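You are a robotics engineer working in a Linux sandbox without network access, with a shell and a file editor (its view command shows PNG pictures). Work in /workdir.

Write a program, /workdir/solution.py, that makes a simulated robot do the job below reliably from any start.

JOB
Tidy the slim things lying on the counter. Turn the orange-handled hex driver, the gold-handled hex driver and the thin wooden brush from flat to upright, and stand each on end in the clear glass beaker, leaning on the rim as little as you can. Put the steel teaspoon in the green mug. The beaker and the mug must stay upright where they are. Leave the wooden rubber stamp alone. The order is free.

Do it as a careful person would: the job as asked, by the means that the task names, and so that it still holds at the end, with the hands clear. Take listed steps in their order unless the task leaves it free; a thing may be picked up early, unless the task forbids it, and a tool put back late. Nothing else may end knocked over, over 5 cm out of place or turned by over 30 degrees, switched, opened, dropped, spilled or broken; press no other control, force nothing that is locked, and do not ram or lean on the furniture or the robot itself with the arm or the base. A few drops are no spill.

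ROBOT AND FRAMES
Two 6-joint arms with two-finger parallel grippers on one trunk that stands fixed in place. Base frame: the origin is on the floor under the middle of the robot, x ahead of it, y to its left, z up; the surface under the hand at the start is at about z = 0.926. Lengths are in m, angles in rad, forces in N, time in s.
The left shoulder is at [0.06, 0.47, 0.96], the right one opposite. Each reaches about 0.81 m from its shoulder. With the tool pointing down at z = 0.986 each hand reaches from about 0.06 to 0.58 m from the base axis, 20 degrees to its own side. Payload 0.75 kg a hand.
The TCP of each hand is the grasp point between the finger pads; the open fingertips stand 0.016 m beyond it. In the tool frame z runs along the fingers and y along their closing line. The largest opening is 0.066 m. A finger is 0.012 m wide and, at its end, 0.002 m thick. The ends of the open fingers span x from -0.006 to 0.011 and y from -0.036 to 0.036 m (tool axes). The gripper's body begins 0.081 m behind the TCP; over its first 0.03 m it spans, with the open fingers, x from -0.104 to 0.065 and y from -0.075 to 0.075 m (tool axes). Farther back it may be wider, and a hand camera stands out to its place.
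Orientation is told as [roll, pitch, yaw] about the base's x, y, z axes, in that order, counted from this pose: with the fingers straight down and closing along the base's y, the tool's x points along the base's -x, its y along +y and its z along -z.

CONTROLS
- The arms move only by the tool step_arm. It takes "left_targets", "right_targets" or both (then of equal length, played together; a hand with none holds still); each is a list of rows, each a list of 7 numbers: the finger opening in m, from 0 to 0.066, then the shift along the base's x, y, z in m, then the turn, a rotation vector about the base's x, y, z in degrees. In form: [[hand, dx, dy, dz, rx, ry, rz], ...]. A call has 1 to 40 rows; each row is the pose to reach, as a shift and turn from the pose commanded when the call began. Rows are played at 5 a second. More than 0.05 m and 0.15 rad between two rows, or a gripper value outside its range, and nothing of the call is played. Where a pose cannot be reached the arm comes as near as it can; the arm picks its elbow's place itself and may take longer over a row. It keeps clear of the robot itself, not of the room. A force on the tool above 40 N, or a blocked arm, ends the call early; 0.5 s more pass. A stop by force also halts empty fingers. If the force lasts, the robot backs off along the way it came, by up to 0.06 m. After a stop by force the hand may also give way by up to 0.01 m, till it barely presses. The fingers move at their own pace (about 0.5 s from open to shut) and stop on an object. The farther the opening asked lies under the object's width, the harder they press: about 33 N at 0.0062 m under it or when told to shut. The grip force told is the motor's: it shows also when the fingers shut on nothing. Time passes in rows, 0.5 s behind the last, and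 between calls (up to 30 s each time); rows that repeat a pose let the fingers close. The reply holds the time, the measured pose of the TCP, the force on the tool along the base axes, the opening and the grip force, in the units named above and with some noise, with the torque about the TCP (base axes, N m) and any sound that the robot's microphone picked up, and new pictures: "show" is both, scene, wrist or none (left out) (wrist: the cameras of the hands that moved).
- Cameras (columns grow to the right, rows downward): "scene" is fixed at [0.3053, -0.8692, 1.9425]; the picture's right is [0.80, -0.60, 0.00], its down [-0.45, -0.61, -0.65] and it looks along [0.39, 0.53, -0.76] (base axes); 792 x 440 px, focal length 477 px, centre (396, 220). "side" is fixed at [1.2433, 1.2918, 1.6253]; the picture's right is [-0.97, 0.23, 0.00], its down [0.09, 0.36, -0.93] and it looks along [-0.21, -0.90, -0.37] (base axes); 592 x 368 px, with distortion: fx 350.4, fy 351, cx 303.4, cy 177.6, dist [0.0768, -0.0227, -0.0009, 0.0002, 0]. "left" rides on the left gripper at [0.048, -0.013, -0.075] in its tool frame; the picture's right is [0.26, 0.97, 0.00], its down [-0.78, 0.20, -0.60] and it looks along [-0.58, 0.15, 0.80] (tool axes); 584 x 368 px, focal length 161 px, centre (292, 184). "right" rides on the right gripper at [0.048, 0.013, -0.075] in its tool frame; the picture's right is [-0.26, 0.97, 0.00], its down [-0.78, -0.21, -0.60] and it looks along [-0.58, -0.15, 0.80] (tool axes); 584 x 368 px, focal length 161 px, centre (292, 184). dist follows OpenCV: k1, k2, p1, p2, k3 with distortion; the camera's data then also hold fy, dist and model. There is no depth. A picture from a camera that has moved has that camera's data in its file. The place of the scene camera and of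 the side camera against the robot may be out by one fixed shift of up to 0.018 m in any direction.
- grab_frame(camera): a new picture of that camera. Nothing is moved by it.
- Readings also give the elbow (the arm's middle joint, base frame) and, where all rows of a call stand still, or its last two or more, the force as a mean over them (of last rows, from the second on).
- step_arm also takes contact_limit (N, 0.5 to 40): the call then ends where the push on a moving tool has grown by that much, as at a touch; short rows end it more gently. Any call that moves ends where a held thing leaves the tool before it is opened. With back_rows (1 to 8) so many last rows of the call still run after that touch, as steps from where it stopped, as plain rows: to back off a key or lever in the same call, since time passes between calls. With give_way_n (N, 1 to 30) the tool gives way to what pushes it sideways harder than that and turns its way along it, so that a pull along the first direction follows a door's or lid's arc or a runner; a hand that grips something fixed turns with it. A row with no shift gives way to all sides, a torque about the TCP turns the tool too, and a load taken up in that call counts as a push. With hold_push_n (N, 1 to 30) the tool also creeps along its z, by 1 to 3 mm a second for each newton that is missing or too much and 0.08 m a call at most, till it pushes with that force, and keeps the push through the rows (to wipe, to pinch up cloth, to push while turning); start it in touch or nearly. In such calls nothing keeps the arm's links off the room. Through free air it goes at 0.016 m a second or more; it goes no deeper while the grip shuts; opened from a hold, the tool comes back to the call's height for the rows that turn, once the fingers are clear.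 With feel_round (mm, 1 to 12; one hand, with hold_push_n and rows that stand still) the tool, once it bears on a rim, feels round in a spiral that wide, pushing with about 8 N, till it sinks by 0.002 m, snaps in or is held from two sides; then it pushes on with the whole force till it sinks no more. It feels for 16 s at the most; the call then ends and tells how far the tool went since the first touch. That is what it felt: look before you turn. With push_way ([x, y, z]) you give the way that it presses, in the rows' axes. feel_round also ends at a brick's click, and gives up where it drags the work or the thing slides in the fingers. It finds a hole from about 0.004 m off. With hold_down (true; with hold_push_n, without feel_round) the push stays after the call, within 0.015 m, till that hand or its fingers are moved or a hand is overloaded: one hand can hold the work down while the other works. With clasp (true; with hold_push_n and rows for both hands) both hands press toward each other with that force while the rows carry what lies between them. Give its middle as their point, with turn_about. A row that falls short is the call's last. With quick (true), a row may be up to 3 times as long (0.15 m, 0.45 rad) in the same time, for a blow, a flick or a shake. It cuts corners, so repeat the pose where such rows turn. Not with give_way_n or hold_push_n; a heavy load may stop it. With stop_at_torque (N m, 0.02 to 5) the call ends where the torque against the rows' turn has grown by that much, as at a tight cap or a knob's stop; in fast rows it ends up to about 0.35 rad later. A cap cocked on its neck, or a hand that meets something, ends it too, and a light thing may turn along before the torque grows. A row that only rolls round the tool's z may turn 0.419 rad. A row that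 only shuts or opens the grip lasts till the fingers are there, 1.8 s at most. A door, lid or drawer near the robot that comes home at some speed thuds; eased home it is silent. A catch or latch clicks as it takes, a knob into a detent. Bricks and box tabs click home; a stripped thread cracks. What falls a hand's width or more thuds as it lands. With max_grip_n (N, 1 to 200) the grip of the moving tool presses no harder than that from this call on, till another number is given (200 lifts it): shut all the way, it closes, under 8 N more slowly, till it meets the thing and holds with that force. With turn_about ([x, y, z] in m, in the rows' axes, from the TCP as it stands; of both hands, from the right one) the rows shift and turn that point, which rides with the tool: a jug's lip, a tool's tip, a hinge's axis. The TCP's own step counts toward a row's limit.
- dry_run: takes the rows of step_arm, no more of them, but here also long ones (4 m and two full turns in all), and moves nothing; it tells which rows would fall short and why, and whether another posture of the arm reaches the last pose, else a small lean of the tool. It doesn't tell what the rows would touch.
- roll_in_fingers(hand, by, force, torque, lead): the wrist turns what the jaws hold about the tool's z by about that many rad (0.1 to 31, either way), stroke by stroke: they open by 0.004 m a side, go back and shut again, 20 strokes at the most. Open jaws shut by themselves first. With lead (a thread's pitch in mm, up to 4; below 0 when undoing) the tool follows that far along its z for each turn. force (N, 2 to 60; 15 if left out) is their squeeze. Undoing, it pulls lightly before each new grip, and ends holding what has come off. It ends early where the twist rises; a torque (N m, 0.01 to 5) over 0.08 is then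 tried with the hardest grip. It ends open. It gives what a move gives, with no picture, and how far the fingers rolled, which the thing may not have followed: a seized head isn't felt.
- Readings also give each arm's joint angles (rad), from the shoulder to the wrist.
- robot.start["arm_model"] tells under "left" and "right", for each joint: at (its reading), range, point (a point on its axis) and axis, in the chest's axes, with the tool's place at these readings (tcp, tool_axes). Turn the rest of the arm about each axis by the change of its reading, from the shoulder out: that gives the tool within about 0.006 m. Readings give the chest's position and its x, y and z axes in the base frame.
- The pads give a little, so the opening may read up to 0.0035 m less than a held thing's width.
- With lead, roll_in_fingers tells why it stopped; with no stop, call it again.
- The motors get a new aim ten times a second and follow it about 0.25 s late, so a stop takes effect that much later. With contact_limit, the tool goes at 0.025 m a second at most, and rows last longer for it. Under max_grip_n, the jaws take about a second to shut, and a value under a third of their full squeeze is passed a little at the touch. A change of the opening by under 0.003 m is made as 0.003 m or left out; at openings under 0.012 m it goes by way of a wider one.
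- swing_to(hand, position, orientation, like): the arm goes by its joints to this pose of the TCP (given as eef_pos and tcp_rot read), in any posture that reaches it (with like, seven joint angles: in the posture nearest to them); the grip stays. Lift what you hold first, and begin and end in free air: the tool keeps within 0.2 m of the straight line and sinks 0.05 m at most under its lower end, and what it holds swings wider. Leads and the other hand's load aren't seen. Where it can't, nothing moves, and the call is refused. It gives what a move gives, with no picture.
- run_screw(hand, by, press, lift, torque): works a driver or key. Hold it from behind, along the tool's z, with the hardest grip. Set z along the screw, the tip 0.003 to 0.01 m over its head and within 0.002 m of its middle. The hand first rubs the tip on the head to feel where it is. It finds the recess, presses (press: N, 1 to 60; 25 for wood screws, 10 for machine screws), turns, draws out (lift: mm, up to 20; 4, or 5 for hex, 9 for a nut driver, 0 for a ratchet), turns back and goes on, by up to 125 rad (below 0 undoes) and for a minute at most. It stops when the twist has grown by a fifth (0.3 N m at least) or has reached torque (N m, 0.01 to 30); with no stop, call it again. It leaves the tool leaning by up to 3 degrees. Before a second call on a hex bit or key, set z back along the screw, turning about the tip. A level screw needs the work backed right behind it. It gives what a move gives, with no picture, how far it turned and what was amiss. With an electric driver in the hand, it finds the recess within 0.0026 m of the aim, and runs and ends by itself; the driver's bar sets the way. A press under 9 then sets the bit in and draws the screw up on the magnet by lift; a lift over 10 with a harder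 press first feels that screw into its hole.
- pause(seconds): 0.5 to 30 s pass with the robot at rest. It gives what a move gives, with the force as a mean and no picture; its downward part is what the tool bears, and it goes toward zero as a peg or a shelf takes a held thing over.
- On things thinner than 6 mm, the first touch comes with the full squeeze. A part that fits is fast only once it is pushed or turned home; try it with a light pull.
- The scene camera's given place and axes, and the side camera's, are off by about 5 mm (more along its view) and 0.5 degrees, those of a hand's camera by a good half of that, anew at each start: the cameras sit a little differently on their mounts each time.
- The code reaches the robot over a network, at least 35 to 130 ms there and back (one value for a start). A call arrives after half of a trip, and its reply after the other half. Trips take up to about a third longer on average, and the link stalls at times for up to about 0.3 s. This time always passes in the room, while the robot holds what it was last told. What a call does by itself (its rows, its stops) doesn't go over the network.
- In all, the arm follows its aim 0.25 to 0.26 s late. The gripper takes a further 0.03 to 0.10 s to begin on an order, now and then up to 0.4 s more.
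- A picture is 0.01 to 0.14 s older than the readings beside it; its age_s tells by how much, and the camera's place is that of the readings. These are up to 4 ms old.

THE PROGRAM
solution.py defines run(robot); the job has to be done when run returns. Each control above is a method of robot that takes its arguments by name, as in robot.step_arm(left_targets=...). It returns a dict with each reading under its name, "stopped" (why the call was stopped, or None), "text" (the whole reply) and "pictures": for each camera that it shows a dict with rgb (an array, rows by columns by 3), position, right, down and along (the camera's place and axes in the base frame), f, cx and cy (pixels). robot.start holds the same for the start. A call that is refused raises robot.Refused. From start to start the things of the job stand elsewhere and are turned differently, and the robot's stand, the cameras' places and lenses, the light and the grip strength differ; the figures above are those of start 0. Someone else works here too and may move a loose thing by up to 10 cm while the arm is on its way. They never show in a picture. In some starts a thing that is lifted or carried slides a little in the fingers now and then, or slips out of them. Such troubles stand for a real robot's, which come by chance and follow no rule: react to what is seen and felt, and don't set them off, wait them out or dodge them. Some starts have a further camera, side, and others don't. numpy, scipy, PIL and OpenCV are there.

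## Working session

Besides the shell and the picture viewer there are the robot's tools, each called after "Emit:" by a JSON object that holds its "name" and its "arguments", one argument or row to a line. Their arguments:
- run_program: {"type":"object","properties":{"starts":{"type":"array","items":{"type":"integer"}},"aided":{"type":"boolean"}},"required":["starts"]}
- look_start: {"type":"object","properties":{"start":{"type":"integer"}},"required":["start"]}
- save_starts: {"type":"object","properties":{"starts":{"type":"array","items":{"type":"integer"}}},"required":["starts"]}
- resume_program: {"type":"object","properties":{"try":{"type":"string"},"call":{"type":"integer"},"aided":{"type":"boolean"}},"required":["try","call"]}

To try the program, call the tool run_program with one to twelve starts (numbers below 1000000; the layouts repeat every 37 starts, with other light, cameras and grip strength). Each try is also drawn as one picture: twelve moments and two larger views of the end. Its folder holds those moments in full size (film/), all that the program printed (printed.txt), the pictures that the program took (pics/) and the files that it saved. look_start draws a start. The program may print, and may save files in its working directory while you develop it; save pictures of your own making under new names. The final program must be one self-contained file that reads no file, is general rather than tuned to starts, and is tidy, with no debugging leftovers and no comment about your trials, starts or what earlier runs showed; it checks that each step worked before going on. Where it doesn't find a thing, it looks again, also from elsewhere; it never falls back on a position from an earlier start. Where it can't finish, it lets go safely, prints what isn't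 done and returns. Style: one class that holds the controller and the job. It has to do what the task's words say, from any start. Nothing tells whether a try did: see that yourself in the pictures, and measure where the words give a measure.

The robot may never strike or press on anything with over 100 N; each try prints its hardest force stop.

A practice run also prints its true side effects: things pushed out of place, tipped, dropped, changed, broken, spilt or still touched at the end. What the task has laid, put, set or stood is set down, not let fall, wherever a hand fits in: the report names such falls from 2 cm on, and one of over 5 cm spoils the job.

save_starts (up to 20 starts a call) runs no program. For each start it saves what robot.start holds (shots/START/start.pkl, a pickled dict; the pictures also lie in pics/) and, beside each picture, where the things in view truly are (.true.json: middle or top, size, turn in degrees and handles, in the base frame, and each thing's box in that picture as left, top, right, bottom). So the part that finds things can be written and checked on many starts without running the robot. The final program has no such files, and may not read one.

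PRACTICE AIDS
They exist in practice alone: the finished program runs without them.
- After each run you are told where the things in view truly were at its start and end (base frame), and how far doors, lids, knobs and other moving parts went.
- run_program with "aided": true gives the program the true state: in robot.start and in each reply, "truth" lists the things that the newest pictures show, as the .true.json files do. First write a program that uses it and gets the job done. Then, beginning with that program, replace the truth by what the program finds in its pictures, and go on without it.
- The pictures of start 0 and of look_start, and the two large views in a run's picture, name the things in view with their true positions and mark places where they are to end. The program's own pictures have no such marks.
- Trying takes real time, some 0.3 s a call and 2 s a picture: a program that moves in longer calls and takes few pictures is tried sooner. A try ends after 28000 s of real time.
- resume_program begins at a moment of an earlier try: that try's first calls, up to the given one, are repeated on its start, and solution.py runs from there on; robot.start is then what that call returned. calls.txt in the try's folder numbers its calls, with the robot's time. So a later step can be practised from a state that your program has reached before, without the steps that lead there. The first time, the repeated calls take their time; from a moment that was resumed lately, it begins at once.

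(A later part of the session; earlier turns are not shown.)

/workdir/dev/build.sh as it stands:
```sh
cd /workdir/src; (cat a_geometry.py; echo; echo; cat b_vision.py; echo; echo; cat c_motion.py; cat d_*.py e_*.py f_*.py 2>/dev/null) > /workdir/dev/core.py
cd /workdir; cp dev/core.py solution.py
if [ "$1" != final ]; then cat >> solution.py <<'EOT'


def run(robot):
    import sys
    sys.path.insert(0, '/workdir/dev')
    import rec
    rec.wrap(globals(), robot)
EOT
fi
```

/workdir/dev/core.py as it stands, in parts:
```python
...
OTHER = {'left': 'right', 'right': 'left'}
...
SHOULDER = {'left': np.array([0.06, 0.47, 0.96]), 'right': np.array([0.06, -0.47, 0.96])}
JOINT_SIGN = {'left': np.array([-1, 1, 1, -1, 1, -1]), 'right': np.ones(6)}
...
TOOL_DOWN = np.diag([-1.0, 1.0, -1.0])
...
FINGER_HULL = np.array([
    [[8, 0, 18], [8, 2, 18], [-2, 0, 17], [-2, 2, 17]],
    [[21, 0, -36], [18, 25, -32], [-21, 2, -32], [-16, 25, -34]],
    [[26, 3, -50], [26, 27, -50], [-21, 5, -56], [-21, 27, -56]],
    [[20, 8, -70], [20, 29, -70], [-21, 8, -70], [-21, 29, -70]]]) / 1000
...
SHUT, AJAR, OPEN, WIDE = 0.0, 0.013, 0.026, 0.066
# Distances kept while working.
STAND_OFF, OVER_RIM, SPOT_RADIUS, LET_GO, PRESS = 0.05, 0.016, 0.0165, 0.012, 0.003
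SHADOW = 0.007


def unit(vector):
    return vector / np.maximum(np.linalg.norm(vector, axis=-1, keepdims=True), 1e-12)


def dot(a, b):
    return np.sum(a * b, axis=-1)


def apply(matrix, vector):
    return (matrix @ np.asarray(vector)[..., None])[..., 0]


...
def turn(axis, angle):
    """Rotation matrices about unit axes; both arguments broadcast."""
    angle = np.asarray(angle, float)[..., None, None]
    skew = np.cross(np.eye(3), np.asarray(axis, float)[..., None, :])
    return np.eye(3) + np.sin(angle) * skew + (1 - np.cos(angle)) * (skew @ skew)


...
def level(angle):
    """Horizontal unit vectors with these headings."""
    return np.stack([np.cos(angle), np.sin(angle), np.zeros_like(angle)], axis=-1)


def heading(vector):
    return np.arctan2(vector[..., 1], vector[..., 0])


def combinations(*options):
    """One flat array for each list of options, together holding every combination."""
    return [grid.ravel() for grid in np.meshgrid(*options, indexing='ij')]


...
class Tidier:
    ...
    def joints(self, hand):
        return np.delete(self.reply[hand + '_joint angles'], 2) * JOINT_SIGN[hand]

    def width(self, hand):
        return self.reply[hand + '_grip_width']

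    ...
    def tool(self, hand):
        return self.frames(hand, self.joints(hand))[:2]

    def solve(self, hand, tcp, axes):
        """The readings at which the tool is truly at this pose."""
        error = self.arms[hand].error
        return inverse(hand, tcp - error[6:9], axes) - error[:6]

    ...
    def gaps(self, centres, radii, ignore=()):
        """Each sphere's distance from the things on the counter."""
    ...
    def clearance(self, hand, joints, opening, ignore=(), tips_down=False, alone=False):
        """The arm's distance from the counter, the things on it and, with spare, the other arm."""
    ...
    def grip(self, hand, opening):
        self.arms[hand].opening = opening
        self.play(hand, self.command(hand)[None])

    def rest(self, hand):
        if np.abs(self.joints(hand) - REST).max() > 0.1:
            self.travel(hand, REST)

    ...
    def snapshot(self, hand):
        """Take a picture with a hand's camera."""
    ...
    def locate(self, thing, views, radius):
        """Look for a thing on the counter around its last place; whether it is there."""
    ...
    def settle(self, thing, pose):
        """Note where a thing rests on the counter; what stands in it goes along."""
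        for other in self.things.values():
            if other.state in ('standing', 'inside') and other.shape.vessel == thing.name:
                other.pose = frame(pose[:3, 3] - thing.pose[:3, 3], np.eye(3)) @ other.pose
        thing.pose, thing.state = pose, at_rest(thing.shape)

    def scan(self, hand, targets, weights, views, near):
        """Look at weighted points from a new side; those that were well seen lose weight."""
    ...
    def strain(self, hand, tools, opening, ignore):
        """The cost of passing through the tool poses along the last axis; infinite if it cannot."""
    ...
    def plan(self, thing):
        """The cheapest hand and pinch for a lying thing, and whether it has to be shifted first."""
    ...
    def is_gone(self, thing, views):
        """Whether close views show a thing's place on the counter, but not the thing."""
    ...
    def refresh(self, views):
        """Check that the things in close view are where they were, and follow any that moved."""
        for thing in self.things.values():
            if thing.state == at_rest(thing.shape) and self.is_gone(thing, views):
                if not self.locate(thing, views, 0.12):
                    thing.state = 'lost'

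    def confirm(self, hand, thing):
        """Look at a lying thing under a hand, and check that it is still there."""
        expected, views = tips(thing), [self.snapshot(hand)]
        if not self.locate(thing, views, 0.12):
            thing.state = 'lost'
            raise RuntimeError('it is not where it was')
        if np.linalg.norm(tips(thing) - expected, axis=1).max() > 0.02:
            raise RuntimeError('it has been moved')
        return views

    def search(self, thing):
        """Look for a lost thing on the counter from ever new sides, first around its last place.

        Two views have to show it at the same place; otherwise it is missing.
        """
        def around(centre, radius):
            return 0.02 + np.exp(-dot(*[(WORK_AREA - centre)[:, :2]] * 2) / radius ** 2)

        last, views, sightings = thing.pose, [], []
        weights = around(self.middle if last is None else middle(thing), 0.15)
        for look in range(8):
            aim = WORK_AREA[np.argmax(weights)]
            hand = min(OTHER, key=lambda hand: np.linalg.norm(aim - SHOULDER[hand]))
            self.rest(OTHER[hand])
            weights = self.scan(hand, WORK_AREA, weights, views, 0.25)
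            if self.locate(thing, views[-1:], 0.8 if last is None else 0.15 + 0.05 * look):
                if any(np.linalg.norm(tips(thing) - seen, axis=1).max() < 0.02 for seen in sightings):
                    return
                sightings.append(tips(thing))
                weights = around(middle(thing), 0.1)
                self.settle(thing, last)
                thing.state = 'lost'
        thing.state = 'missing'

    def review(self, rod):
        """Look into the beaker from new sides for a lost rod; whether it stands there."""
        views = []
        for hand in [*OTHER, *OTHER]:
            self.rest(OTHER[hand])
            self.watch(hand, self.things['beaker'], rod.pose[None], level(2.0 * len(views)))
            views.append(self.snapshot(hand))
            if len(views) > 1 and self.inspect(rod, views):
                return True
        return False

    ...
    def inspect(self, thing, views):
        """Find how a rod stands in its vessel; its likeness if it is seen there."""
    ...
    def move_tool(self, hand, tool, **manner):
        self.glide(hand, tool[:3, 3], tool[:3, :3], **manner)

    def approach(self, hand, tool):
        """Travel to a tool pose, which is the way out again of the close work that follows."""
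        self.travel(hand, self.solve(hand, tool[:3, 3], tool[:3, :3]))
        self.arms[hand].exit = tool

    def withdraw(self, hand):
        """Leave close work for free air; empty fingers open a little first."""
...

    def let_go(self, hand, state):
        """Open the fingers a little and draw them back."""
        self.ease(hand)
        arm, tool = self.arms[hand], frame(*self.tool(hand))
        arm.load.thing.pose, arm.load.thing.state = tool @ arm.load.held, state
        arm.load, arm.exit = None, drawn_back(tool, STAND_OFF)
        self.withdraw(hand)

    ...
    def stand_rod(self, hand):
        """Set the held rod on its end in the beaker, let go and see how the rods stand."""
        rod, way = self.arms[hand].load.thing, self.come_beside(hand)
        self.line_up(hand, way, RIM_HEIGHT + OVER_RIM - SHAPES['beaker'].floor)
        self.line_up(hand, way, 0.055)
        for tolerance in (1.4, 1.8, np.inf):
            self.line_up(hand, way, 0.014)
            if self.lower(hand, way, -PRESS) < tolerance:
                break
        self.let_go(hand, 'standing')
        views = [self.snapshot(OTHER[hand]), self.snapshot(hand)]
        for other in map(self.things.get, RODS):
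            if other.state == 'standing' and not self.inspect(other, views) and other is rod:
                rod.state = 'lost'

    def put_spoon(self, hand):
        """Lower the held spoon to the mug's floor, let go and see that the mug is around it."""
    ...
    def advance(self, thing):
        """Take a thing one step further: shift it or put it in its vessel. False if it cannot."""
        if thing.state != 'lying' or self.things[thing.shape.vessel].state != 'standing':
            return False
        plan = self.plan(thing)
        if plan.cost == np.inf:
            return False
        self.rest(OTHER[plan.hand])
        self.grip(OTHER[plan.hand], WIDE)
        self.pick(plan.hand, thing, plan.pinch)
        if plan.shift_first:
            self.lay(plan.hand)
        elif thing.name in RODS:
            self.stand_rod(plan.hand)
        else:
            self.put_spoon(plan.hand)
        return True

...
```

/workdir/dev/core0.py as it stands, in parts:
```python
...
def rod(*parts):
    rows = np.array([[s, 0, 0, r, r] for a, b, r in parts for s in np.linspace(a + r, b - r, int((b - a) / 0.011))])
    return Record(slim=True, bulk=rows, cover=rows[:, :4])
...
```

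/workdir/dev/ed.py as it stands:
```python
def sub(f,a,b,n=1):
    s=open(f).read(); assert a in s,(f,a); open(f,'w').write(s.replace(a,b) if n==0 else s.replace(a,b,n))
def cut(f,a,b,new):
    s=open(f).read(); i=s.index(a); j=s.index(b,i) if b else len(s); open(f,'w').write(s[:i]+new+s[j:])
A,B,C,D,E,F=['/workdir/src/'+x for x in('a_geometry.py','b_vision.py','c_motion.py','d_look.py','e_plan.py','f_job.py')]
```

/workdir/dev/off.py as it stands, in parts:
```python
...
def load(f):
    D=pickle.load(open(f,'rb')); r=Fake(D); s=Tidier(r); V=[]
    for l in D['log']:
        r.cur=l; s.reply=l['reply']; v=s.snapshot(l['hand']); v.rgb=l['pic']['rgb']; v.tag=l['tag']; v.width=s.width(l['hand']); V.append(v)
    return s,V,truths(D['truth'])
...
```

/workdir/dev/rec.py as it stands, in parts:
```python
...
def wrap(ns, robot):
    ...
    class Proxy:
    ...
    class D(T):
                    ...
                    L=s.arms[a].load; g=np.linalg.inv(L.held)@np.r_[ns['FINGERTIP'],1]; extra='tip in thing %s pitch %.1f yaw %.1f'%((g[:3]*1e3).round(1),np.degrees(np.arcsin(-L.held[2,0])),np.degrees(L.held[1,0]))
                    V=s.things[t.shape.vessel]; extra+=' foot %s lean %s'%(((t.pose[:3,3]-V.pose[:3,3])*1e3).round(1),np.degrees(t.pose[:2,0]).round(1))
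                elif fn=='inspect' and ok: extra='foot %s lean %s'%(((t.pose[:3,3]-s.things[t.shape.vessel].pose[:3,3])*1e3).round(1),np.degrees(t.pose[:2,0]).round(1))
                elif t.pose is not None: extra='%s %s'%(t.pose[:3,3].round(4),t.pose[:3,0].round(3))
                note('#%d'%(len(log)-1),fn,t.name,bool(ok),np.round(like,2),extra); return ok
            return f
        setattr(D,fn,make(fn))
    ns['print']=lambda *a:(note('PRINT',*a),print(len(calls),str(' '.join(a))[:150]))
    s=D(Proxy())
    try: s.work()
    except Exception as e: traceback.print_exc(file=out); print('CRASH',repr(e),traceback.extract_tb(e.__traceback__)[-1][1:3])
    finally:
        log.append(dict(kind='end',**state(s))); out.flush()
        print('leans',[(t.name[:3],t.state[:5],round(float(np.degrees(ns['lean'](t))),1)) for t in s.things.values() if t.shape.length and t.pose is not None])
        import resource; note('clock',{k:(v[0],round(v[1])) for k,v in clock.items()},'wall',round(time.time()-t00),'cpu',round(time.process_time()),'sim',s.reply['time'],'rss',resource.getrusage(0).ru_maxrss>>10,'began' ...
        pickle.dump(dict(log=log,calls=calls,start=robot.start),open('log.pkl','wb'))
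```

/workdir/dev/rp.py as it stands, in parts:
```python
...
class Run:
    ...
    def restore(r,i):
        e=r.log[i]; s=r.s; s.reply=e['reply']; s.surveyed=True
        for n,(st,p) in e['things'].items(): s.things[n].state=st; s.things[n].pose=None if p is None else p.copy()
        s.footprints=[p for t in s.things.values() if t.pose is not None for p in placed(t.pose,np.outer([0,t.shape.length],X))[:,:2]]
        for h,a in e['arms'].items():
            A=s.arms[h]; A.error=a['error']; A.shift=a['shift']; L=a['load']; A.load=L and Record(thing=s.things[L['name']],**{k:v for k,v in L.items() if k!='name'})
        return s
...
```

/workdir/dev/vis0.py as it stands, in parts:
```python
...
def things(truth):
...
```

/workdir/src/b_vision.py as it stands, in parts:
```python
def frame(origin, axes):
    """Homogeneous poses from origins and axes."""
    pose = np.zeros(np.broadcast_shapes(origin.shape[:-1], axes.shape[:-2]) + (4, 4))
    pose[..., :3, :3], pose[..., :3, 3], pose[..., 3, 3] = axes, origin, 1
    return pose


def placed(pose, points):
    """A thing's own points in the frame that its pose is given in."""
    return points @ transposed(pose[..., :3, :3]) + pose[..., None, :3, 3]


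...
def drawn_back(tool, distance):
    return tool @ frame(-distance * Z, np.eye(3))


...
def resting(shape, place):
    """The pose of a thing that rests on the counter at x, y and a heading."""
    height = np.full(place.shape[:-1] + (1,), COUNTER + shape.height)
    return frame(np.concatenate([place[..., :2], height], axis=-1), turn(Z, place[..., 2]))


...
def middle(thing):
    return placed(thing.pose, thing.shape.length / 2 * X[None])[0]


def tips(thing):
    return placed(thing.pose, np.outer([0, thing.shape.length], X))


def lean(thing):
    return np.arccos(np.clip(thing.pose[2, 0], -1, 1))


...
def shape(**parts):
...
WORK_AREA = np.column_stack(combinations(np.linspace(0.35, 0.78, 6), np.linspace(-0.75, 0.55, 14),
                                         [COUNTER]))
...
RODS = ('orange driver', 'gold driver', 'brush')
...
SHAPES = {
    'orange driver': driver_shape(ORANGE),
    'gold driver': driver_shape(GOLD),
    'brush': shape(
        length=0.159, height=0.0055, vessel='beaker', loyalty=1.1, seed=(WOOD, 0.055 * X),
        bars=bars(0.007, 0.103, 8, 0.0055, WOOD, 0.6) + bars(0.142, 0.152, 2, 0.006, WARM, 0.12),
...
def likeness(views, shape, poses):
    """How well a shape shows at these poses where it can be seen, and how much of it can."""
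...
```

```bash
cd /workdir; cat > /tmp/e.py <<'EOF'
from ed import *
cut(F,"    def confirm(self, hand, thing):","    def review(self, rod):",'''    def confirm(self, hand, thing):
        """Look at a lying thing under a hand, and check that it is still there."""
        expected, views = tips(thing), [self.snapshot(hand)]
        if not self.locate(thing, views, 0.12) or displacement(thing, expected) > 0.02:
            thing.state = 'lost'
            raise RuntimeError('it is not where it was')
        return views

    def search(self, thing):
        """Look for a lost thing on the counter from ever new sides, first around its last place.

        Two views have to show most of it at the same place; otherwise it is missing.
        """
        def around(centre, radius):
            return 0.02 + np.exp(-dot(*[(WORK_AREA - centre)[:, :2]] * 2) / radius ** 2)

        last, views, sightings = thing.pose, [], []
        weights = around(self.middle if last is None else middle(thing), 0.15)
        for look in range(8):
            aim = WORK_AREA[np.argmax(weights)]
            hand = min(OTHER, key=lambda hand: np.linalg.norm(aim - SHOULDER[hand]))
            self.rest(OTHER[hand])
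            weights = self.scan(hand, WORK_AREA, weights, views, 0.25)
            if self.locate(thing, views[-1:], 0.8 if last is None else 0.15 + 0.05 * look):
                if likeness(views[-1:], thing.shape, thing.pose)[1] > 0.7:
                    if any(displacement(thing, sighting) < 0.02 for sighting in sightings):
                        return
                    sightings.append(tips(thing))
                    weights = around(middle(thing), 0.1)
                self.settle(thing, last)
                thing.state = 'lost'
        thing.state = 'missing'

''')
sub(B,'''def lean(thing):''','''def displacement(thing, former_tips):
    return np.linalg.norm(tips(thing) - former_tips, axis=1).max()


def lean(thing):''')
sub(F,'''        for other in map(self.things.get, RODS):
            if other.state == 'standing' and not self.inspect(other, views) and other is rod:
                rod.state = 'lost'
''','''        for other in map(self.things.get, RODS):
            if other.state == 'standing' and (other is rod or self.is_gone(other, views)):
                if not self.inspect(other, views):
                    other.state = 'lost'
''')
open(E,'a').write('''
    def stroke(self, hand, thing):
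        """The best way to rake a thing toward a shoulder with the leaning fingers.

        Its tool poses are above and just beyond the thing, down there, drawn in, and above that.
        """
        points = placed(thing.pose, thing.shape.holds[:, :3])
        index, beyond, tilt = combinations(range(len(points)), [0.006, 0.012, 0.018, 0.024],
                                           np.radians(np.arange(25, 55, 1.5)))
        bearing = heading(points[index, None] - SHOULDER[hand])
        drawn, rise = np.array([0, 0, 1, 1]), np.array([0.03, -0.003, -0.003, 0.04])
        axes = turn(Z, bearing) @ turn(Y, 0.4 * drawn - tilt[:, None]) @ TOOL_DOWN
        corner = (points[index, None] + np.outer(rise, Z)
                  + (beyond[:, None] - RAKE * drawn)[..., None] * level(bearing))
        tools = frame(corner - apply(axes, FINGER_HULL[0, 0]), axes)
        bulk = thing.shape.bulk
        swept = placed(thing.pose, bulk[:, :3]) - RAKE / 2 * level(bearing)
        gap = self.gaps(swept, bulk[:, 3] + RAKE / 2, [thing.name]).min(axis=-1)
        costs = (self.strain(hand, tools, AJAR, [thing.name]) - 150 * beyond
                 + np.where(gap > 0, 0, np.inf))
        best = np.argmin(costs)
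        return Record(cost=costs[best], hand=hand, tools=tools[best])
''')
sub(A,"STAND_OFF, OVER_RIM, SPOT_RADIUS, LET_GO, PRESS = 0.05, 0.016, 0.0165, 0.012, 0.003\nSHADOW = 0.007\n",
 "STAND_OFF, OVER_RIM, SPOT_RADIUS, LET_GO, PRESS = 0.05, 0.016, 0.0165, 0.012, 0.003\nRAKE, SHADOW = 0.075, 0.007\n")
sub(F,'''    def let_go(self, hand, state):''','''    def rake(self, thing):
        """Draw a thing that is beyond a pinch's reach nearer with the fingertips, if possible."""
        stroke = min((self.stroke(hand, thing) for hand in OTHER), key=lambda stroke: stroke.cost)
        hand, (above, down, drawn, clear) = stroke.hand, stroke.tools
        if stroke.cost == np.inf or np.linalg.norm(middle(thing) - SHOULDER[hand]) < 0.62:
            return False
        self.rest(OTHER[hand])
        self.grip(hand, AJAR)
        self.approach(hand, drawn_back(above, 0.03))
        self.refresh(self.confirm(hand, thing))
        thing.state = 'lost'
        self.move_tool(hand, above)
        self.move_tool(hand, down, step=0.004, settle=True)
        self.arms[hand].exit = clear
        self.move_tool(hand, drawn, step=0.004)
        thing.pose = frame((drawn - down)[:3, 3] * [0.5, 0.5, 0], np.eye(3)) @ thing.pose
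        self.withdraw(hand)
        return True

    def let_go(self, hand, state):''')
sub(F,'''        if plan.cost == np.inf:
            return False
''','''        if plan.cost == np.inf:
            return self.rake(thing)
''')
EOF
PYTHONPATH=dev python /tmp/e.py; sh dev/build.sh; cat > dev/t17.py <<'EOF'
from rp import *
r=Run('020_start59'); s=r.restore(len(r.log)-1); t=s.things['brush']
for n,x in s.things.items(): print(n,x.state,x.pose[:3,3].round(3),x.pose[:3,0].round(2))
for h in OTHER:
    k=s.stroke(h,t); print(h,k.cost); print(k.tools[:,:3,3].round(3),np.degrees(np.arccos(-k.tools[:,2,2])).round(1)); q=s.solve(h,k.tools[:,:3,3],k.tools[:,:3,:3]); print(q.round(2)); print(s.clearance(h,q,AJAR,['brush'],True,True))
    print(((k.tools[1]@np.r_[FINGER_HULL[0,0],1])-t.pose[:,3])[:3]@t.pose[:3,:3])
# plans after plausible outcomes
p0=t.pose.copy(); u=unit((middle(t)-SHOULDER['right'])*[1,1,0])
s.footprints=[p for x in r.log[25]['things'].items() for p in placed(x[1][1],np.outer([0,SHAPES[x[0]].length],X))[:,:2]]
for d0,d1 in ((0.02,0.02),(0.04,0.04),(0.06,0.06),(0,0.03),(0,0.05),(0.0,0.07),(-0.01,0.08)):
    t.pose=p0; e=tips(t)-np.outer([d0,d1],u); t.pose=resting(t.shape,np.r_[e[0,:2],heading(e[1]-e[0])]); t0=time.time(); p=s.plan(t); print(d0,d1,p.cost,getattr(p,'hand',''),getattr(p,'shift_first',''),'%.1fs'%(time.time()-t0))
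EOF
OMP_NUM_THREADS=1 python dev/t17.py
```

```text
orange driver standing [0.652 0.032 0.932] [ 0.03 -0.01  1.  ]
gold driver standing [0.669 0.058 0.931] [0.01 0.02 1.  ]
brush lying [ 0.724 -0.105  0.932] [ 0.22 -0.98  0.  ]
spoon inside [ 0.584 -0.065  0.935] [0. 0. 1.]
beaker standing [0.653 0.05  0.926] [1. 0. 0.]
mug standing [ 0.585 -0.065  0.926] [ 0.97 -0.26  0.  ]
stamp standing [0.86  0.001 0.926] [ 1.   -0.02  0.  ]
left inf
[[ 0.755 -0.229  0.981]
 [ 0.755 -0.229  0.948]
 [ 0.707 -0.182  0.947]
 [ 0.707 -0.182  0.99 ]] [25.  25.   2.1  2.1]
[[-0.77  1.15  0.2  -0.06  1.37 -0.03]
 [-0.77  1.18  0.2  -0.06  1.33 -0.03]
 [-0.77  1.17  0.2  -0.06  1.75 -0.03]
 [-0.77  1.12  0.2  -0.06  1.8  -0.03]]
[-0.05133636 -0.05560431 -0.04070514 -0.0209268 ]
[ 0.12808574  0.00318359 -0.003     ]
right 2.0160840199033956
[[ 0.747 -0.227  0.979]
 [ 0.747 -0.227  0.946]
 [ 0.684 -0.249  0.948]
 [ 0.684 -0.249  0.991]] [53.5 53.5 30.6 30.6]
[[ 0.32  0.85  0.77  0.06  0.58  0.  ]
 [ 0.32  0.87  0.85  0.06  0.49 -0.  ]
 [ 0.32  0.79  0.81  0.06  1.01  0.  ]
 [ 0.32  0.8   0.64  0.06  1.16  0.  ]]
[0.03878923 0.00578923 0.02205393 0.06472604]
[ 0.12229648  0.00595861 -0.003     ]
0.02 0.02 18.131316841373938 right True 0.3s
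0.04 0.04 14.028424370896051 right True 0.3s
0.06 0.06 11.908351267935252 right True 0.8s
0 0.03 13.94062028527504 right True 0.5s
0 0.05 11.864723395244527 right True 0.7s
0.0 0.07 10.513948267882833 right True 0.9s
-0.01 0.08 9.224689712028173 right True 0.6s
```

```bash
cd /workdir; python - <<'EOF'
s=open('dev/rec.py').read()
s=s.replace("""    s=D(Proxy())
""","""    import os
    if robot.start['time']>1 and os.path.exists('/workdir/dev/resume.txt'):
        name,idx=open('/workdir/dev/resume.txt').read().split(); P=pickle.load(open('/workdir/runs/%s/log.pkl'%name,'rb')); e=P['log'][int(idx)]
        Proxy.start=P['start']; s=D(Proxy()); s.reply=robot.start; s.surveyed=True
        for n,(st,p) in e['things'].items(): s.things[n].state=st; s.things[n].pose=p
        for h,a in e['arms'].items(): s.arms[h].error=a['error']; s.arms[h].shift=a['shift']; s.arms[h].opening=min(0.066,s.width(h))
        first=[x for x in P['log'] if x['kind']=='locate' and x['name']=='spoon' and len(x['views'])>10][0]
        s.footprints=[p for n,(st,q) in first['things'].items() if q is not None for p in ns['placed'](q,np.outer([0,ns['SHAPES'][n].length],[1,0,0]))[:,:2]]
    else: s=D(Proxy())
""").replace("start=robot.start),open","start=Proxy.start),open").replace("CAP=430","CAP=650")
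open('dev/rec.py','w').write(s)
EOF
echo "020_start59 -1" > dev/resume.txt; tail -3 runs/020_start59/calls.txt | cut -c1-200; grep -o '"name": "[a-z ]*stamp[^}]*' shots/22/*scene.true.json shots/22/pics/*scene*.true.json 2>/dev/null | head -2 | cut -c1-300
```

```text
274 491.9 s grab_frame
275 498.7 s step_arm
276 505.6 s step_arm
```

Emit:
{"name": "resume_program", "arguments": {
  "try": "020_start59",
  "call": 276
}}

```text
start 59: the program ran to its end; ended at 746 s after 136 calls; force stops 9, the hardest at 40 N; side effects: none; picture: runs/021_start59/film.png
truly, at the start (base frame, m): hex driver middle [0.499, 0.163, 0.934], turned -134.0 degrees; lab beaker middle [0.647, 0.049, 0.973], turned -57.0 degrees; phone stand middle [1.978, -0.392, 0.936], turned -38.0 degrees; hex driver middle [0.523, 0.305, 0.934], turned 46.0 degrees; lacquer brush middle [0.736, -0.181, 0.931], turned -77.0 degrees; teaspoon middle [0.655, -0.247, 0.933], turned 93.0 degrees; mug middle [0.596, -0.07, 0.973], turned -17.0 degrees
truly, at the end (base frame, m): hex driver middle [0.65, 0.029, 1.012], turned -105.0 degrees; lab beaker middle [0.647, 0.049, 0.973], turned -57.0 degrees; phone stand middle [1.978, -0.392, 0.936], turned -38.0 degrees; hex driver middle [0.663, 0.059, 1.012], turned 151.0 degrees; lacquer brush middle [0.736, -0.18, 0.931], turned -77.0 degrees; teaspoon middle [0.602, -0.059, 0.998], turned -172.0 degrees; mug middle [0.596, -0.07, 0.973], turned -17.0 degrees
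35 brush: the right arm stopped (right hand): the force on the tool passed its limit at 40 N (the readings are from after the stop); the commanded pose i
37 brush: the right arm stopped (right hand): the force on the tool passed its limit at 40 N (the readings are from after the stop); the commanded pose i
69 brush: the right arm stopped (right hand): the force on the tool passed its limit at 40 N (the readings are from after the stop); the commanded pose i
71 spoon: the right arm stopped (right hand): the force on the tool passed its limit at 40 N (the readings are from after the stop); the commanded pose i
73 spoon: the right arm stopped (right hand): the force on the tool passed its limit at 40 N (the readings are from after the stop); the commanded pose i
118 brush: the right arm stopped (right hand): the force on the tool passed its limit at 40 N (the readings are from after the stop); the commanded pose i
120 brush: the right arm stopped (right hand): the force on the tool passed its limit at 40 N (the readings are from after the stop); the commanded pose i
122 brush: the right arm stopped (right hand): the force on the tool passed its limit at 40 N (the readings are from after the stop); the commanded pose i
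125 brush: the right arm stopped (right hand): the force on the tool passed its limit at 40 N (the readings are from after the stop); the commanded pose i
136 Not done: the brush is lying, not in the beaker.
leans [('ora', 'stand', 1.8), ('gol', 'stand', 1.1), ('bru', 'lying', 90.0), ('spo', 'insid', 0.2)]
```

```bash
cd /workdir; cut -c1-200 runs/021_start59/trace.txt | head -30; cat > dev/t18.py <<'EOF'
from rp import *
r=Run(sys.argv[1]); s=r.restore(len(r.log)-1); h=sys.argv[2]
for i in range(int(sys.argv[3]),int(sys.argv[4])):
    n,k,rep,e=r.calls[i]
    if rep is None or n=='grab_frame': print(i+1,n,e); continue
    s.reply=rep; p,R=s.tool(h)
    print(i+1,n,len(k.get(h+'_targets',[])),s.joints(h).round(3),p.round(3),'tip%.1f'%((p+R@FINGER_HULL[0,0])[2]*1e3-926),rep[h+'_wrist_force'],(rep['stopped'] or '')[:30],rep['time'])
EOF
python dev/t18.py 021_start59 right 0 45
```

```text
2 grip right 0.013 0.0133 tipz 282.0
4 #1 locate brush True [1. 1.] [ 0.7216 -0.1056  0.9315] [ 0.22  -0.975  0.   ]
5 glide right [ 0.747 -0.227  0.979] err [-0.2 -1.1 -0.6] [-0.1  0.2 -0.1] tipz 39.5 F [-31.8, -10.6, -4.2]
8 glide right [ 0.747 -0.227  0.946] err [1.1 0.4 7.3] [ 0.6 -0.7 -0.1] tipz 14.6 F [-26.6, -7.4, 3.2]
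10 glide right [ 0.684 -0.249  0.948] err [ 0.3 -1.2 -1.4] [-0.2  0.1 -0.2] tipz 4.4 F [1.5, 1.3, -9.0]
11 glide right [ 0.684 -0.249  0.991] err [ 0.1 -0.5  0.1] [-0.2  0.1  0.1] tipz 48.9 F [-33.1, -10.5, -9.1]
20 #3 locate brush True [0.92 1.  ] [ 0.7224 -0.1055  0.9315] [ 0.22  -0.976  0.   ]
23 #5 locate brush True [0.99 0.95] [ 0.7227 -0.1059  0.9315] [ 0.223 -0.975  0.   ]
24 grip right 0.013 0.0133 tipz 147.2
26 #7 locate brush True [1. 1.] [ 0.7214 -0.1056  0.9315] [ 0.221 -0.975  0.   ]
27 glide right [ 0.747 -0.227  0.979] err [-0.9  0.6 -1.2] [-0.2  0.6  0. ] tipz 38.7 F [-33.2, -11.0, -4.8]
30 glide right [ 0.747 -0.227  0.946] err [1.4 0.3 7.4] [ 0.4 -0.9 -0.1] tipz 14.6 F [-13.8, -5.2, 6.6]
33 glide right [ 0.683 -0.249  0.948] err [-0.1  0.3 -1. ] [-0.1 -0.1 -0.1] tipz 4.8 F [-30.8, -11.9, -5.5]
34 glide right [ 0.683 -0.249  0.991] err [-0.3 -0.7 -3.4] [-0.2  0.2  0.1] tipz 45.4 F [-29.6, -8.1, -8.7]
35 PRINT brush: the right arm stopped (right hand): the force on the tool passed its limit at 40 N (the readings are from after the stop); the commanded pose is now the measured one
37 PRINT brush: the right arm stopped (right hand): the force on the tool passed its limit at 40 N (the readings are from after the stop); the commanded pose is now the measured one
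48 #9 locate brush True [0.88 0.59] [ 0.7226 -0.1047  0.9315] [ 0.214 -0.977  0.   ]
51 #11 locate brush True [1. 1.] [ 0.7225 -0.1049  0.9315] [ 0.22  -0.975  0.   ]
53 #13 locate brush True [0.96 1.  ] [ 0.723  -0.1044  0.9315] [ 0.216 -0.976  0.   ]
54 grip right 0.013 0.0133 tipz 134.8
60 #15 locate brush True [1. 1.] [ 0.7216 -0.1054  0.9315] [ 0.22  -0.976  0.   ]
61 glide right [ 0.746 -0.226  0.979] err [-1.1 -0.7 -1.2] [-0.3  0.1 -0.2] tipz 38.8 F [-32.3, -11.2, -4.0]
64 glide right [ 0.746 -0.226  0.946] err [2.2 0.8 7.4] [ 0.7 -1.3 -0. ] tipz 14.8 F [14.3, 5.3, 12.2]
67 glide right [ 0.683 -0.248  0.948] err [-0.1  0.3  0.2] [-0.1 -0.2 -0.1] tipz 6.0 F [-26.3, -9.1, -4.8]
68 glide right [ 0.683 -0.248  0.991] err [ 0.2 -0.2  0.4] [ 0.  -0.1  0. ] tipz 49.2 F [-32.8, -10.0, -8.4]
69 PRINT brush: the right arm stopped (right hand): the force on the tool passed its limit at 40 N (the readings are from after the stop); the commanded pose is now the measured one
71 PRINT spoon: the right arm stopped (right hand): the force on the tool passed its limit at 40 N (the readings are from after the stop); the commanded pose is now the measured one
73 PRINT spoon: the right arm stopped (right hand): the force on the tool passed its limit at 40 N (the readings are from after the stop); the commanded pose is now the measured one
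80 #17 locate brush True [1. 1.] [ 0.7231 -0.104   0.9315] [ 0.221 -0.975  0.   ]
83 #19 locate brush True [0.98 0.95] [ 0.7228 -0.1055  0.9315] [ 0.219 -0.976  0.   ]
1 swing_to 0 [ 0.    -0.503  1.6    0.005  1.501 -0.002] [ 0.344 -0.472  1.224] tip278.2 [2.0, 2.5, -1.8]  506.8
2 step_arm 2 [ 0.    -0.503  1.599  0.005  1.501 -0.002] [ 0.344 -0.472  1.224] tip278.6 [1.8, 1.3, -0.9]  507.7
3 step_arm 24 [ 0.319  0.716  0.972  0.065  0.525 -0.005] [ 0.724 -0.235  0.993] tip50.0 [-2.9, -1.5, 2.5]  513.2
4 grab_frame None
5 step_arm 6 [0.319 0.85  0.775 0.058 0.586 0.003] [ 0.747 -0.228  0.978] tip34.9 [-31.8, -10.6, -4.2]  515.2
6 swing_to 0 [ 0.321  0.862  0.831  0.063  0.511 -0.002] [ 0.747 -0.226  0.956] tip12.6 [4.7, 1.5, 6.7]  516.2
7 swing_to 0 [ 0.321  0.862  0.85   0.066  0.476 -0.003] [ 0.748 -0.225  0.953] tip9.7 [5.2, 2.6, 8.4]  517.0
8 step_arm 2 [ 0.319  0.864  0.843  0.07   0.485 -0.003] [ 0.748 -0.226  0.953] tip9.9 [-26.6, -7.4, 3.2]  518.0
9 swing_to 0 [0.318 0.829 0.853 0.063 0.644 0.002] [ 0.729 -0.234  0.949] tip4.9 [32.4, 10.5, -2.4]  518.9
10 step_arm 14 [0.319 0.796 0.805 0.052 1.009 0.007] [ 0.684 -0.25   0.947] tip1.0 [1.5, 1.3, -9.0]  522.3
11 step_arm 10 [0.319 0.808 0.634 0.056 1.168 0.   ] [ 0.684 -0.25   0.991] tip45.5 [-33.1, -10.5, -9.1]  524.9
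12 swing_to 0 [0.318 0.777 0.661 0.08  1.138 0.103] [ 0.683 -0.246  1.004] tip58.5 [30.7, 10.2, 5.6]  526.2
13 swing_to 0 [0.311 0.733 0.668 0.126 1.114 0.309] [ 0.683 -0.242  1.033] tip88.4 [35.1, 12.3, 8.2]  527.1
14 swing_to 0 [0.307 0.707 0.682 0.155 1.091 0.41 ] [ 0.682 -0.24   1.048] tip103.4 [36.0, 11.4, 9.6]  527.9
15 swing_to 0 [0.304 0.675 0.707 0.178 1.065 0.51 ] [ 0.681 -0.239  1.062] tip118.4 [28.3, 9.1, 6.1]  528.8
16 swing_to 0 [0.297 0.62  0.735 0.227 1.025 0.716] [ 0.677 -0.237  1.093] tip150.7 [34.2, 10.8, 11.8]  529.7
17 swing_to 0 [0.246 0.546 0.859 0.342 0.96  1.216] [ 0.672 -0.255  1.1  ] tip162.4 [31.4, 7.7, 9.4]  530.8
18 swing_to 0 [0.237 0.525 0.897 0.368 0.939 1.312] [ 0.67  -0.258  1.101] tip164.3 [31.6, 8.1, 8.8]  531.6
19 step_arm 11 [0.11  0.464 1.117 0.415 0.909 1.967] [ 0.662 -0.335  1.051] tip116.3 [0.4, 0.6, 4.2]  534.4
20 grab_frame None
21 step_arm 40 [ 0.483  0.264  1.401 -0.766  0.686 -1.749] [ 0.618 -0.268  1.107] tip178.4 [19.3, 9.1, 4.3]  543.8
22 step_arm 14 [ 0.529  0.311  1.534 -1.288  0.822 -2.515] [ 0.616 -0.296  1.078] tip149.9 [-1.9, -2.1, 3.2]  547.1
23 grab_frame None
24 step_arm 2 [ 0.529  0.312  1.534 -1.288  0.824 -2.517] [ 0.616 -0.296  1.078] tip149.4 [-4.2, -3.0, 3.5]  548.7
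25 step_arm 35 [0.321 0.728 0.929 0.063 0.586 0.   ] [ 0.723 -0.234  0.995] tip51.3 [-26.6, -8.5, -3.6]  556.3
26 grab_frame None
27 step_arm 6 [0.321 0.871 0.719 0.058 0.654 0.003] [ 0.746 -0.226  0.978] tip34.2 [-33.2, -11.0, -4.8]  558.3
28 swing_to 0 [ 0.321  0.873  0.777  0.059  0.586 -0.002] [ 0.746 -0.226  0.96 ] tip17.0 [4.6, 2.1, 6.7]  559.1
29 swing_to 0 [ 0.319  0.876  0.803  0.065  0.541 -0.005] [ 0.748 -0.227  0.953] tip10.2 [10.8, 4.9, 9.3]  560.0
30 swing_to 0 [0.319 0.876 0.806 0.063 0.534 0.   ] [ 0.748 -0.227  0.953] tip10.0 [-13.8, -5.2, 6.6]  560.7
31 step_arm 3 [0.319 0.869 0.806 0.061 0.562 0.   ] [ 0.745 -0.228  0.954] tip10.5 [29.7, 9.7, -1.1]  561.9
32 swing_to 0 [0.319 0.848 0.82  0.061 0.663 0.002] [ 0.731 -0.233  0.947] tip3.2 [29.6, 9.4, -2.4]  562.8
33 step_arm 15 [0.321 0.817 0.757 0.052 1.058 0.007] [ 0.683 -0.249  0.947] tip1.5 [-30.8, -11.9, -5.5]  566.4
34 step_arm 10 [0.319 0.841 0.574 0.054 1.223 0.002] [ 0.683 -0.25   0.988] tip42.1 [-29.6, -8.1, -8.7]  568.9
35 swing_to 0 [0.316 0.798 0.618 0.058 1.182 0.089] [ 0.684 -0.251  1.003] tip57.1 [-29.4, -9.9, -8.5] stopped (right hand): the forc 570.5
36 swing_to 0 [0.316 0.799 0.614 0.058 1.185 0.087] [ 0.684 -0.251  1.003] tip57.8 [4.0, 2.0, 0.5]  571.8
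37 swing_to 0 [0.316 0.791 0.623 0.058 1.176 0.12 ] [ 0.684 -0.251  1.006] tip60.4 [-5.0, -2.4, -1.3] stopped (right hand): the forc 572.9
38 swing_to 0 [0.316 0.792 0.621 0.058 1.178 0.12 ] [ 0.684 -0.251  1.006] tip60.3 [-11.1, -3.1, -5.4]  574.1
39 step_arm 5 [0.312 0.738 0.52  0.126 1.21  0.18 ] [ 0.681 -0.242  1.079] tip134.5 [-0.4, 0.8, -9.1]  575.7
40 swing_to 0 [0.271 0.695 0.569 0.183 1.243 0.604] [ 0.673 -0.261  1.084] tip140.8 [34.5, 11.0, 10.8]  576.8
41 swing_to 0 [0.223 0.639 0.641 0.251 1.262 1.014] [ 0.664 -0.282  1.091] tip149.4 [33.5, 8.1, 10.1]  577.8
42 swing_to 0 [0.18  0.592 0.695 0.314 1.293 1.438] [ 0.653 -0.299  1.098] tip158.8 [32.1, 6.5, 10.8]  578.9
43 swing_to 0 [0.143 0.552 0.749 0.37  1.311 1.747] [ 0.644 -0.313  1.102] tip164.7 [31.9, 4.7, 10.8]  579.9
44 swing_to 0 [0.12  0.529 0.773 0.4   1.326 1.963] [ 0.638 -0.322  1.107] tip170.4 [28.1, 4.6, 9.4]  580.8
45 swing_to 0 [0.108 0.527 0.801 0.407 1.307 1.988] [ 0.64  -0.328  1.1  ] tip163.1 [12.4, 2.0, 9.4]  581.6
```

```bash
cd /workdir; cat > dev/t19.py <<'EOF'
from rp import *
import os
rows=[]
for d in sorted(glob.glob('/workdir/runs/0[12][0-9]_*')):
    if os.path.basename(d)<'017' or not os.path.exists(d+'/log.pkl'): continue
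    D=pickle.load(open(d+'/log.pkl','rb')); prev=None
    for i,(n,k,rep,e) in enumerate(D['calls']):
        if rep is None or n=='grab_frame': continue
        h=k.get('hand') or ('left' if 'left_targets' in k else 'right')
        J=lambda r:np.delete(r[h+'_joint angles'],2)*JOINT_SIGN[h]
        if prev is not None:
            a,b=J(prev),J(rep); F=np.linalg.norm(rep[h+'_wrist_force'])
            if (n=='swing_to' and a[2]<0.66 and b[2]>a[2]+0.004) or rep['stopped']: rows.append((a[2],os.path.basename(d),i+1,n,a[1],b[1]-a[1],b[2]-a[2],a[4],b[4]-a[4],np.linalg.norm(prev[h+'_wrist_force']),F,bool(rep['stopped'])))
        prev=rep
for r in sorted(rows): print('q3 %.2f %s %d %s q2 %.2f dq2 %.3f dq3 %.3f q5 %.2f %.3f F %.0f->%.0f'%r[:-1],'STOP'*r[-1])
EOF
python dev/t19.py | cut -c1-130 | head -90
```

```text
q3 0.40 020_start57 149 swing_to q2 0.76 dq2 -0.070 dq3 0.078 q5 1.26 0.093 F 9->31 
q3 0.45 020_start48 181 swing_to q2 0.63 dq2 0.022 dq3 0.040 q5 1.60 -0.052 F 30->9 
q3 0.45 020_start48 231 swing_to q2 0.65 dq2 -0.051 dq3 0.072 q5 1.78 -0.111 F 12->36 
q3 0.47 020_start58 248 swing_to q2 0.63 dq2 -0.089 dq3 0.155 q5 2.07 -0.138 F 8->34 
q3 0.47 020_start51 59 swing_to q2 0.71 dq2 -0.037 dq3 0.089 q5 1.82 -0.070 F 8->23 
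q3 0.48 020_start53 159 swing_to q2 0.67 dq2 -0.073 dq3 0.119 q5 1.62 0.007 F 14->35 
q3 0.48 019_start43 44 swing_to q2 0.64 dq2 -0.044 dq3 0.072 q5 1.48 -0.046 F 14->12 
q3 0.48 020_start57 150 swing_to q2 0.69 dq2 -0.054 dq3 0.067 q5 1.35 0.054 F 31->36 
q3 0.48 019_start45 55 swing_to q2 0.64 dq2 -0.049 dq3 0.070 q5 1.97 -0.037 F 26->37 
q3 0.48 020_start48 182 swing_to q2 0.66 dq2 0.025 dq3 0.060 q5 1.55 -0.061 F 9->11 
q3 0.49 020_start50 333 swing_to q2 0.68 dq2 -0.050 dq3 0.074 q5 1.90 -0.002 F 12->38 
q3 0.50 019_start47 17 swing_to q2 0.62 dq2 -0.021 dq3 0.022 q5 0.99 0.007 F 8->32 
q3 0.50 019_start42 248 swing_to q2 0.49 dq2 -0.079 dq3 0.075 q5 1.13 0.037 F 9->33 
q3 0.50 019_start40 190 swing_to q2 0.72 dq2 -0.006 dq3 0.015 q5 0.82 -0.009 F 33->33 
q3 0.51 020_start50 223 swing_to q2 0.74 dq2 -0.063 dq3 0.087 q5 1.27 -0.068 F 10->37 
q3 0.52 020_start48 232 swing_to q2 0.60 dq2 -0.084 dq3 0.122 q5 1.67 -0.138 F 36->36 
q3 0.52 019_start40 193 swing_to q2 0.72 dq2 -0.036 dq3 0.138 q5 0.81 -0.080 F 33->38 
q3 0.52 019_start47 18 swing_to q2 0.60 dq2 -0.035 dq3 0.030 q5 0.99 0.018 F 32->33 
q3 0.52 021_start59 40 swing_to q2 0.74 dq2 -0.043 dq3 0.049 q5 1.21 0.033 F 9->38 
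q3 0.53 018_start6 21 swing_to q2 0.49 dq2 -0.035 dq3 0.032 q5 1.53 0.009 F 35->35 
q3 0.53 020_start50 324 swing_to q2 0.66 dq2 0.026 dq3 0.007 q5 1.88 -0.002 F 31->3 
q3 0.53 019_start47 241 swing_to q2 0.65 dq2 -0.005 dq3 0.025 q5 0.87 0.014 F 19->34 
q3 0.54 018_start6 44 swing_to q2 0.53 dq2 -0.192 dq3 0.368 q5 1.70 -0.364 F 35->31 
q3 0.54 020_start50 325 swing_to q2 0.69 dq2 0.041 dq3 0.037 q5 1.88 -0.004 F 3->4 
q3 0.55 019_start42 38 swing_to q2 0.54 dq2 -0.042 dq3 0.029 q5 1.56 0.005 F 29->32 
q3 0.55 020_start48 183 swing_to q2 0.68 dq2 0.012 dq3 0.101 q5 1.49 -0.109 F 11->15 
q3 0.55 020_start57 151 swing_to q2 0.63 dq2 -0.028 dq3 0.038 q5 1.41 0.019 F 36->35 
q3 0.55 021_start59 96 swing_to q2 0.75 dq2 -0.102 dq3 0.108 q5 1.22 -0.037 F 13->38 
q3 0.55 019_start44 32 swing_to q2 0.57 dq2 -0.019 dq3 0.016 q5 1.56 0.000 F 33->35 
q3 0.55 019_start47 19 swing_to q2 0.56 dq2 -0.049 dq3 0.042 q5 1.01 0.031 F 33->31 
q3 0.55 019_start43 45 swing_to q2 0.60 dq2 -0.048 dq3 0.080 q5 1.44 -0.056 F 12->6 
q3 0.56 019_start45 56 swing_to q2 0.59 dq2 -0.047 dq3 0.080 q5 1.93 -0.037 F 37->37 
q3 0.56 018_start6 22 swing_to q2 0.46 dq2 -0.035 dq3 0.038 q5 1.54 0.011 F 35->37 
q3 0.56 019_start47 242 swing_to q2 0.65 dq2 -0.005 dq3 0.015 q5 0.89 0.042 F 34->32 
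q3 0.56 020_start49 54 swing_to q2 0.64 dq2 -0.038 dq3 0.083 q5 1.66 0.036 F 34->36 
q3 0.56 019_start44 33 swing_to q2 0.55 dq2 -0.046 dq3 0.047 q5 1.56 -0.009 F 35->35 
q3 0.56 019_start40 15 swing_to q2 0.61 dq2 -0.021 dq3 0.022 q5 0.99 0.002 F 32->29 
q3 0.56 020_start50 334 swing_to q2 0.63 dq2 -0.025 dq3 0.017 q5 1.90 0.014 F 38->16 
q3 0.56 020_start51 60 swing_to q2 0.68 dq2 -0.003 dq3 0.012 q5 1.75 -0.019 F 23->23 
q3 0.56 020_start59 205 swing_to q2 0.71 dq2 -0.030 dq3 0.011 q5 1.32 0.068 F 10->10 
q3 0.56 021_start59 69 swing_to q2 0.84 dq2 -0.013 dq3 0.000 q5 1.23 -0.002 F 35->36 STOP
q3 0.56 021_start59 70 swing_to q2 0.83 dq2 -0.001 dq3 0.007 q5 1.23 -0.005 F 36->27 
q3 0.57 018_start6 34 swing_to q2 0.52 dq2 -0.049 dq3 0.052 q5 1.58 -0.016 F 35->37 
q3 0.57 021_start59 41 swing_to q2 0.69 dq2 -0.056 dq3 0.072 q5 1.24 0.019 F 38->36 
q3 0.57 019_start46 43 swing_to q2 0.58 dq2 -0.014 dq3 0.012 q5 1.52 -0.018 F 40->33 
q3 0.57 019_start42 249 swing_to q2 0.41 dq2 -0.089 dq3 0.105 q5 1.17 0.026 F 33->32 
q3 0.57 019_start46 224 swing_to q2 0.82 dq2 -0.059 dq3 0.060 q5 1.85 -0.026 F 24->34 STOP
q3 0.57 021_start59 71 swing_to q2 0.83 dq2 -0.034 dq3 0.028 q5 1.22 -0.026 F 27->3 STOP
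q3 0.57 019_start42 39 swing_to q2 0.49 dq2 -0.068 dq3 0.084 q5 1.57 -0.023 F 32->37 
q3 0.57 019_start47 243 swing_to q2 0.64 dq2 -0.009 dq3 0.032 q5 0.93 0.069 F 32->19 
q3 0.57 021_start59 35 swing_to q2 0.84 dq2 -0.043 dq3 0.044 q5 1.22 -0.041 F 32->32 STOP
q3 0.58 020_start49 72 swing_to q2 0.63 dq2 -0.037 dq3 0.080 q5 1.86 -0.028 F 33->37 
q3 0.58 020_start50 326 swing_to q2 0.73 dq2 0.019 dq3 0.040 q5 1.87 -0.003 F 4->9 
q3 0.58 020_start51 61 swing_to q2 0.67 dq2 0.000 dq3 0.014 q5 1.74 -0.023 F 23->14 
q3 0.58 020_start59 206 swing_to q2 0.68 dq2 -0.040 dq3 0.037 q5 1.39 0.043 F 10->39 
q3 0.58 019_start40 52 swing_to q2 0.50 dq2 -0.042 dq3 0.037 q5 1.81 -0.012 F 12->34 
q3 0.58 019_start45 38 swing_to q2 0.56 dq2 -0.048 dq3 0.077 q5 1.45 -0.075 F 7->38 
q3 0.58 020_start50 335 swing_to q2 0.60 dq2 -0.033 dq3 0.033 q5 1.91 0.020 F 16->7 
q3 0.58 019_start46 44 swing_to q2 0.56 dq2 -0.017 dq3 0.012 q5 1.50 -0.020 F 33->12 
q3 0.58 020_start57 152 swing_to q2 0.60 dq2 -0.035 dq3 0.031 q5 1.43 0.075 F 35->35 
q3 0.58 020_start56 117 swing_to q2 0.60 dq2 0.020 dq3 0.078 q5 1.69 -0.038 F 27->10 
q3 0.58 021_start59 118 swing_to q2 0.83 dq2 -0.029 dq3 0.012 q5 1.22 -0.011 F 32->9 STOP
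q3 0.59 019_start40 16 swing_to q2 0.59 dq2 -0.033 dq3 0.028 q5 0.99 0.021 F 29->36 
q3 0.59 020_start54 62 swing_to q2 0.64 dq2 -0.023 dq3 0.044 q5 1.62 -0.096 F 9->36 
q3 0.59 020_start58 334 swing_to q2 0.57 dq2 -0.063 dq3 0.096 q5 1.86 -0.033 F 9->33 
q3 0.59 020_start59 66 swing_to q2 0.39 dq2 0.005 dq3 0.058 q5 1.58 -0.114 F 7->8 
q3 0.59 019_start44 47 swing_to q2 0.49 dq2 -0.089 dq3 0.143 q5 1.54 -0.049 F 24->33 
q3 0.59 019_start46 195 swing_to q2 0.48 dq2 -0.003 dq3 0.009 q5 1.43 -0.024 F 5->33 
q3 0.59 019_start47 20 swing_to q2 0.51 dq2 -0.057 dq3 0.061 q5 1.04 0.021 F 31->30 
q3 0.59 020_start51 62 swing_to q2 0.67 dq2 -0.002 dq3 0.012 q5 1.71 -0.023 F 14->11 
q3 0.59 019_start46 11 swing_to q2 0.74 dq2 -0.021 dq3 0.021 q5 0.69 0.012 F 6->32 
q3 0.59 019_start46 48 swing_to q2 0.53 dq2 -0.083 dq3 0.166 q5 1.47 -0.140 F 19->36 
q3 0.59 018_start6 23 swing_to q2 0.42 dq2 -0.066 dq3 0.070 q5 1.55 0.015 F 37->30 
q3 0.59 020_start53 160 swing_to q2 0.60 dq2 -0.056 dq3 0.084 q5 1.63 0.010 F 35->31 
q3 0.59 021_start59 120 swing_to q2 0.81 dq2 -0.014 dq3 0.011 q5 1.21 -0.014 F 2->16 STOP
q3 0.60 019_start42 48 swing_to q2 0.58 dq2 -0.086 dq3 0.085 q5 1.73 0.012 F 13->33 
q3 0.60 020_start50 224 swing_to q2 0.68 dq2 -0.033 dq3 0.040 q5 1.20 -0.033 F 37->33 
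q3 0.60 019_start46 196 swing_to q2 0.47 dq2 -0.021 dq3 0.052 q5 1.41 -0.065 F 33->30 
q3 0.60 021_start59 73 swing_to q2 0.79 dq2 -0.042 dq3 0.038 q5 1.20 -0.046 F 18->30 STOP
q3 0.60 019_start44 26 swing_to q2 0.60 dq2 -0.068 dq3 0.109 q5 1.83 -0.110 F 20->33 
q3 0.60 020_start51 63 swing_to q2 0.67 dq2 -0.005 dq3 0.028 q5 1.69 -0.033 F 11->29 
q3 0.60 018_start0 902 swing_to q2 0.47 dq2 0.014 dq3 0.010 q5 1.09 0.017 F 13->4 
q3 0.60 021_start59 122 swing_to q2 0.79 dq2 -0.029 dq3 0.033 q5 1.20 -0.028 F 22->34 STOP
q3 0.61 019_start42 12 swing_to q2 0.73 dq2 -0.019 dq3 0.019 q5 0.77 0.014 F 32->37 
q3 0.61 019_start47 244 swing_to q2 0.63 dq2 -0.007 dq3 0.050 q5 1.00 0.049 F 19->35 
q3 0.61 019_start44 34 swing_to q2 0.51 dq2 -0.057 dq3 0.052 q5 1.55 0.000 F 35->28 
q3 0.61 018_start6 56 swing_to q2 0.49 dq2 -0.154 dq3 0.235 q5 1.97 -0.201 F 30->31 
q3 0.61 019_start46 12 swing_to q2 0.72 dq2 -0.044 dq3 0.036 q5 0.70 0.031 F 32->26 
q3 0.61 020_start59 207 swing_to q2 0.64 dq2 -0.043 dq3 0.038 q5 1.44 0.068 F 39->11 
q3 0.61 018_start0 903 swing_to q2 0.48 dq2 0.009 dq3 0.020 q5 1.11 0.019 F 4->4 
```

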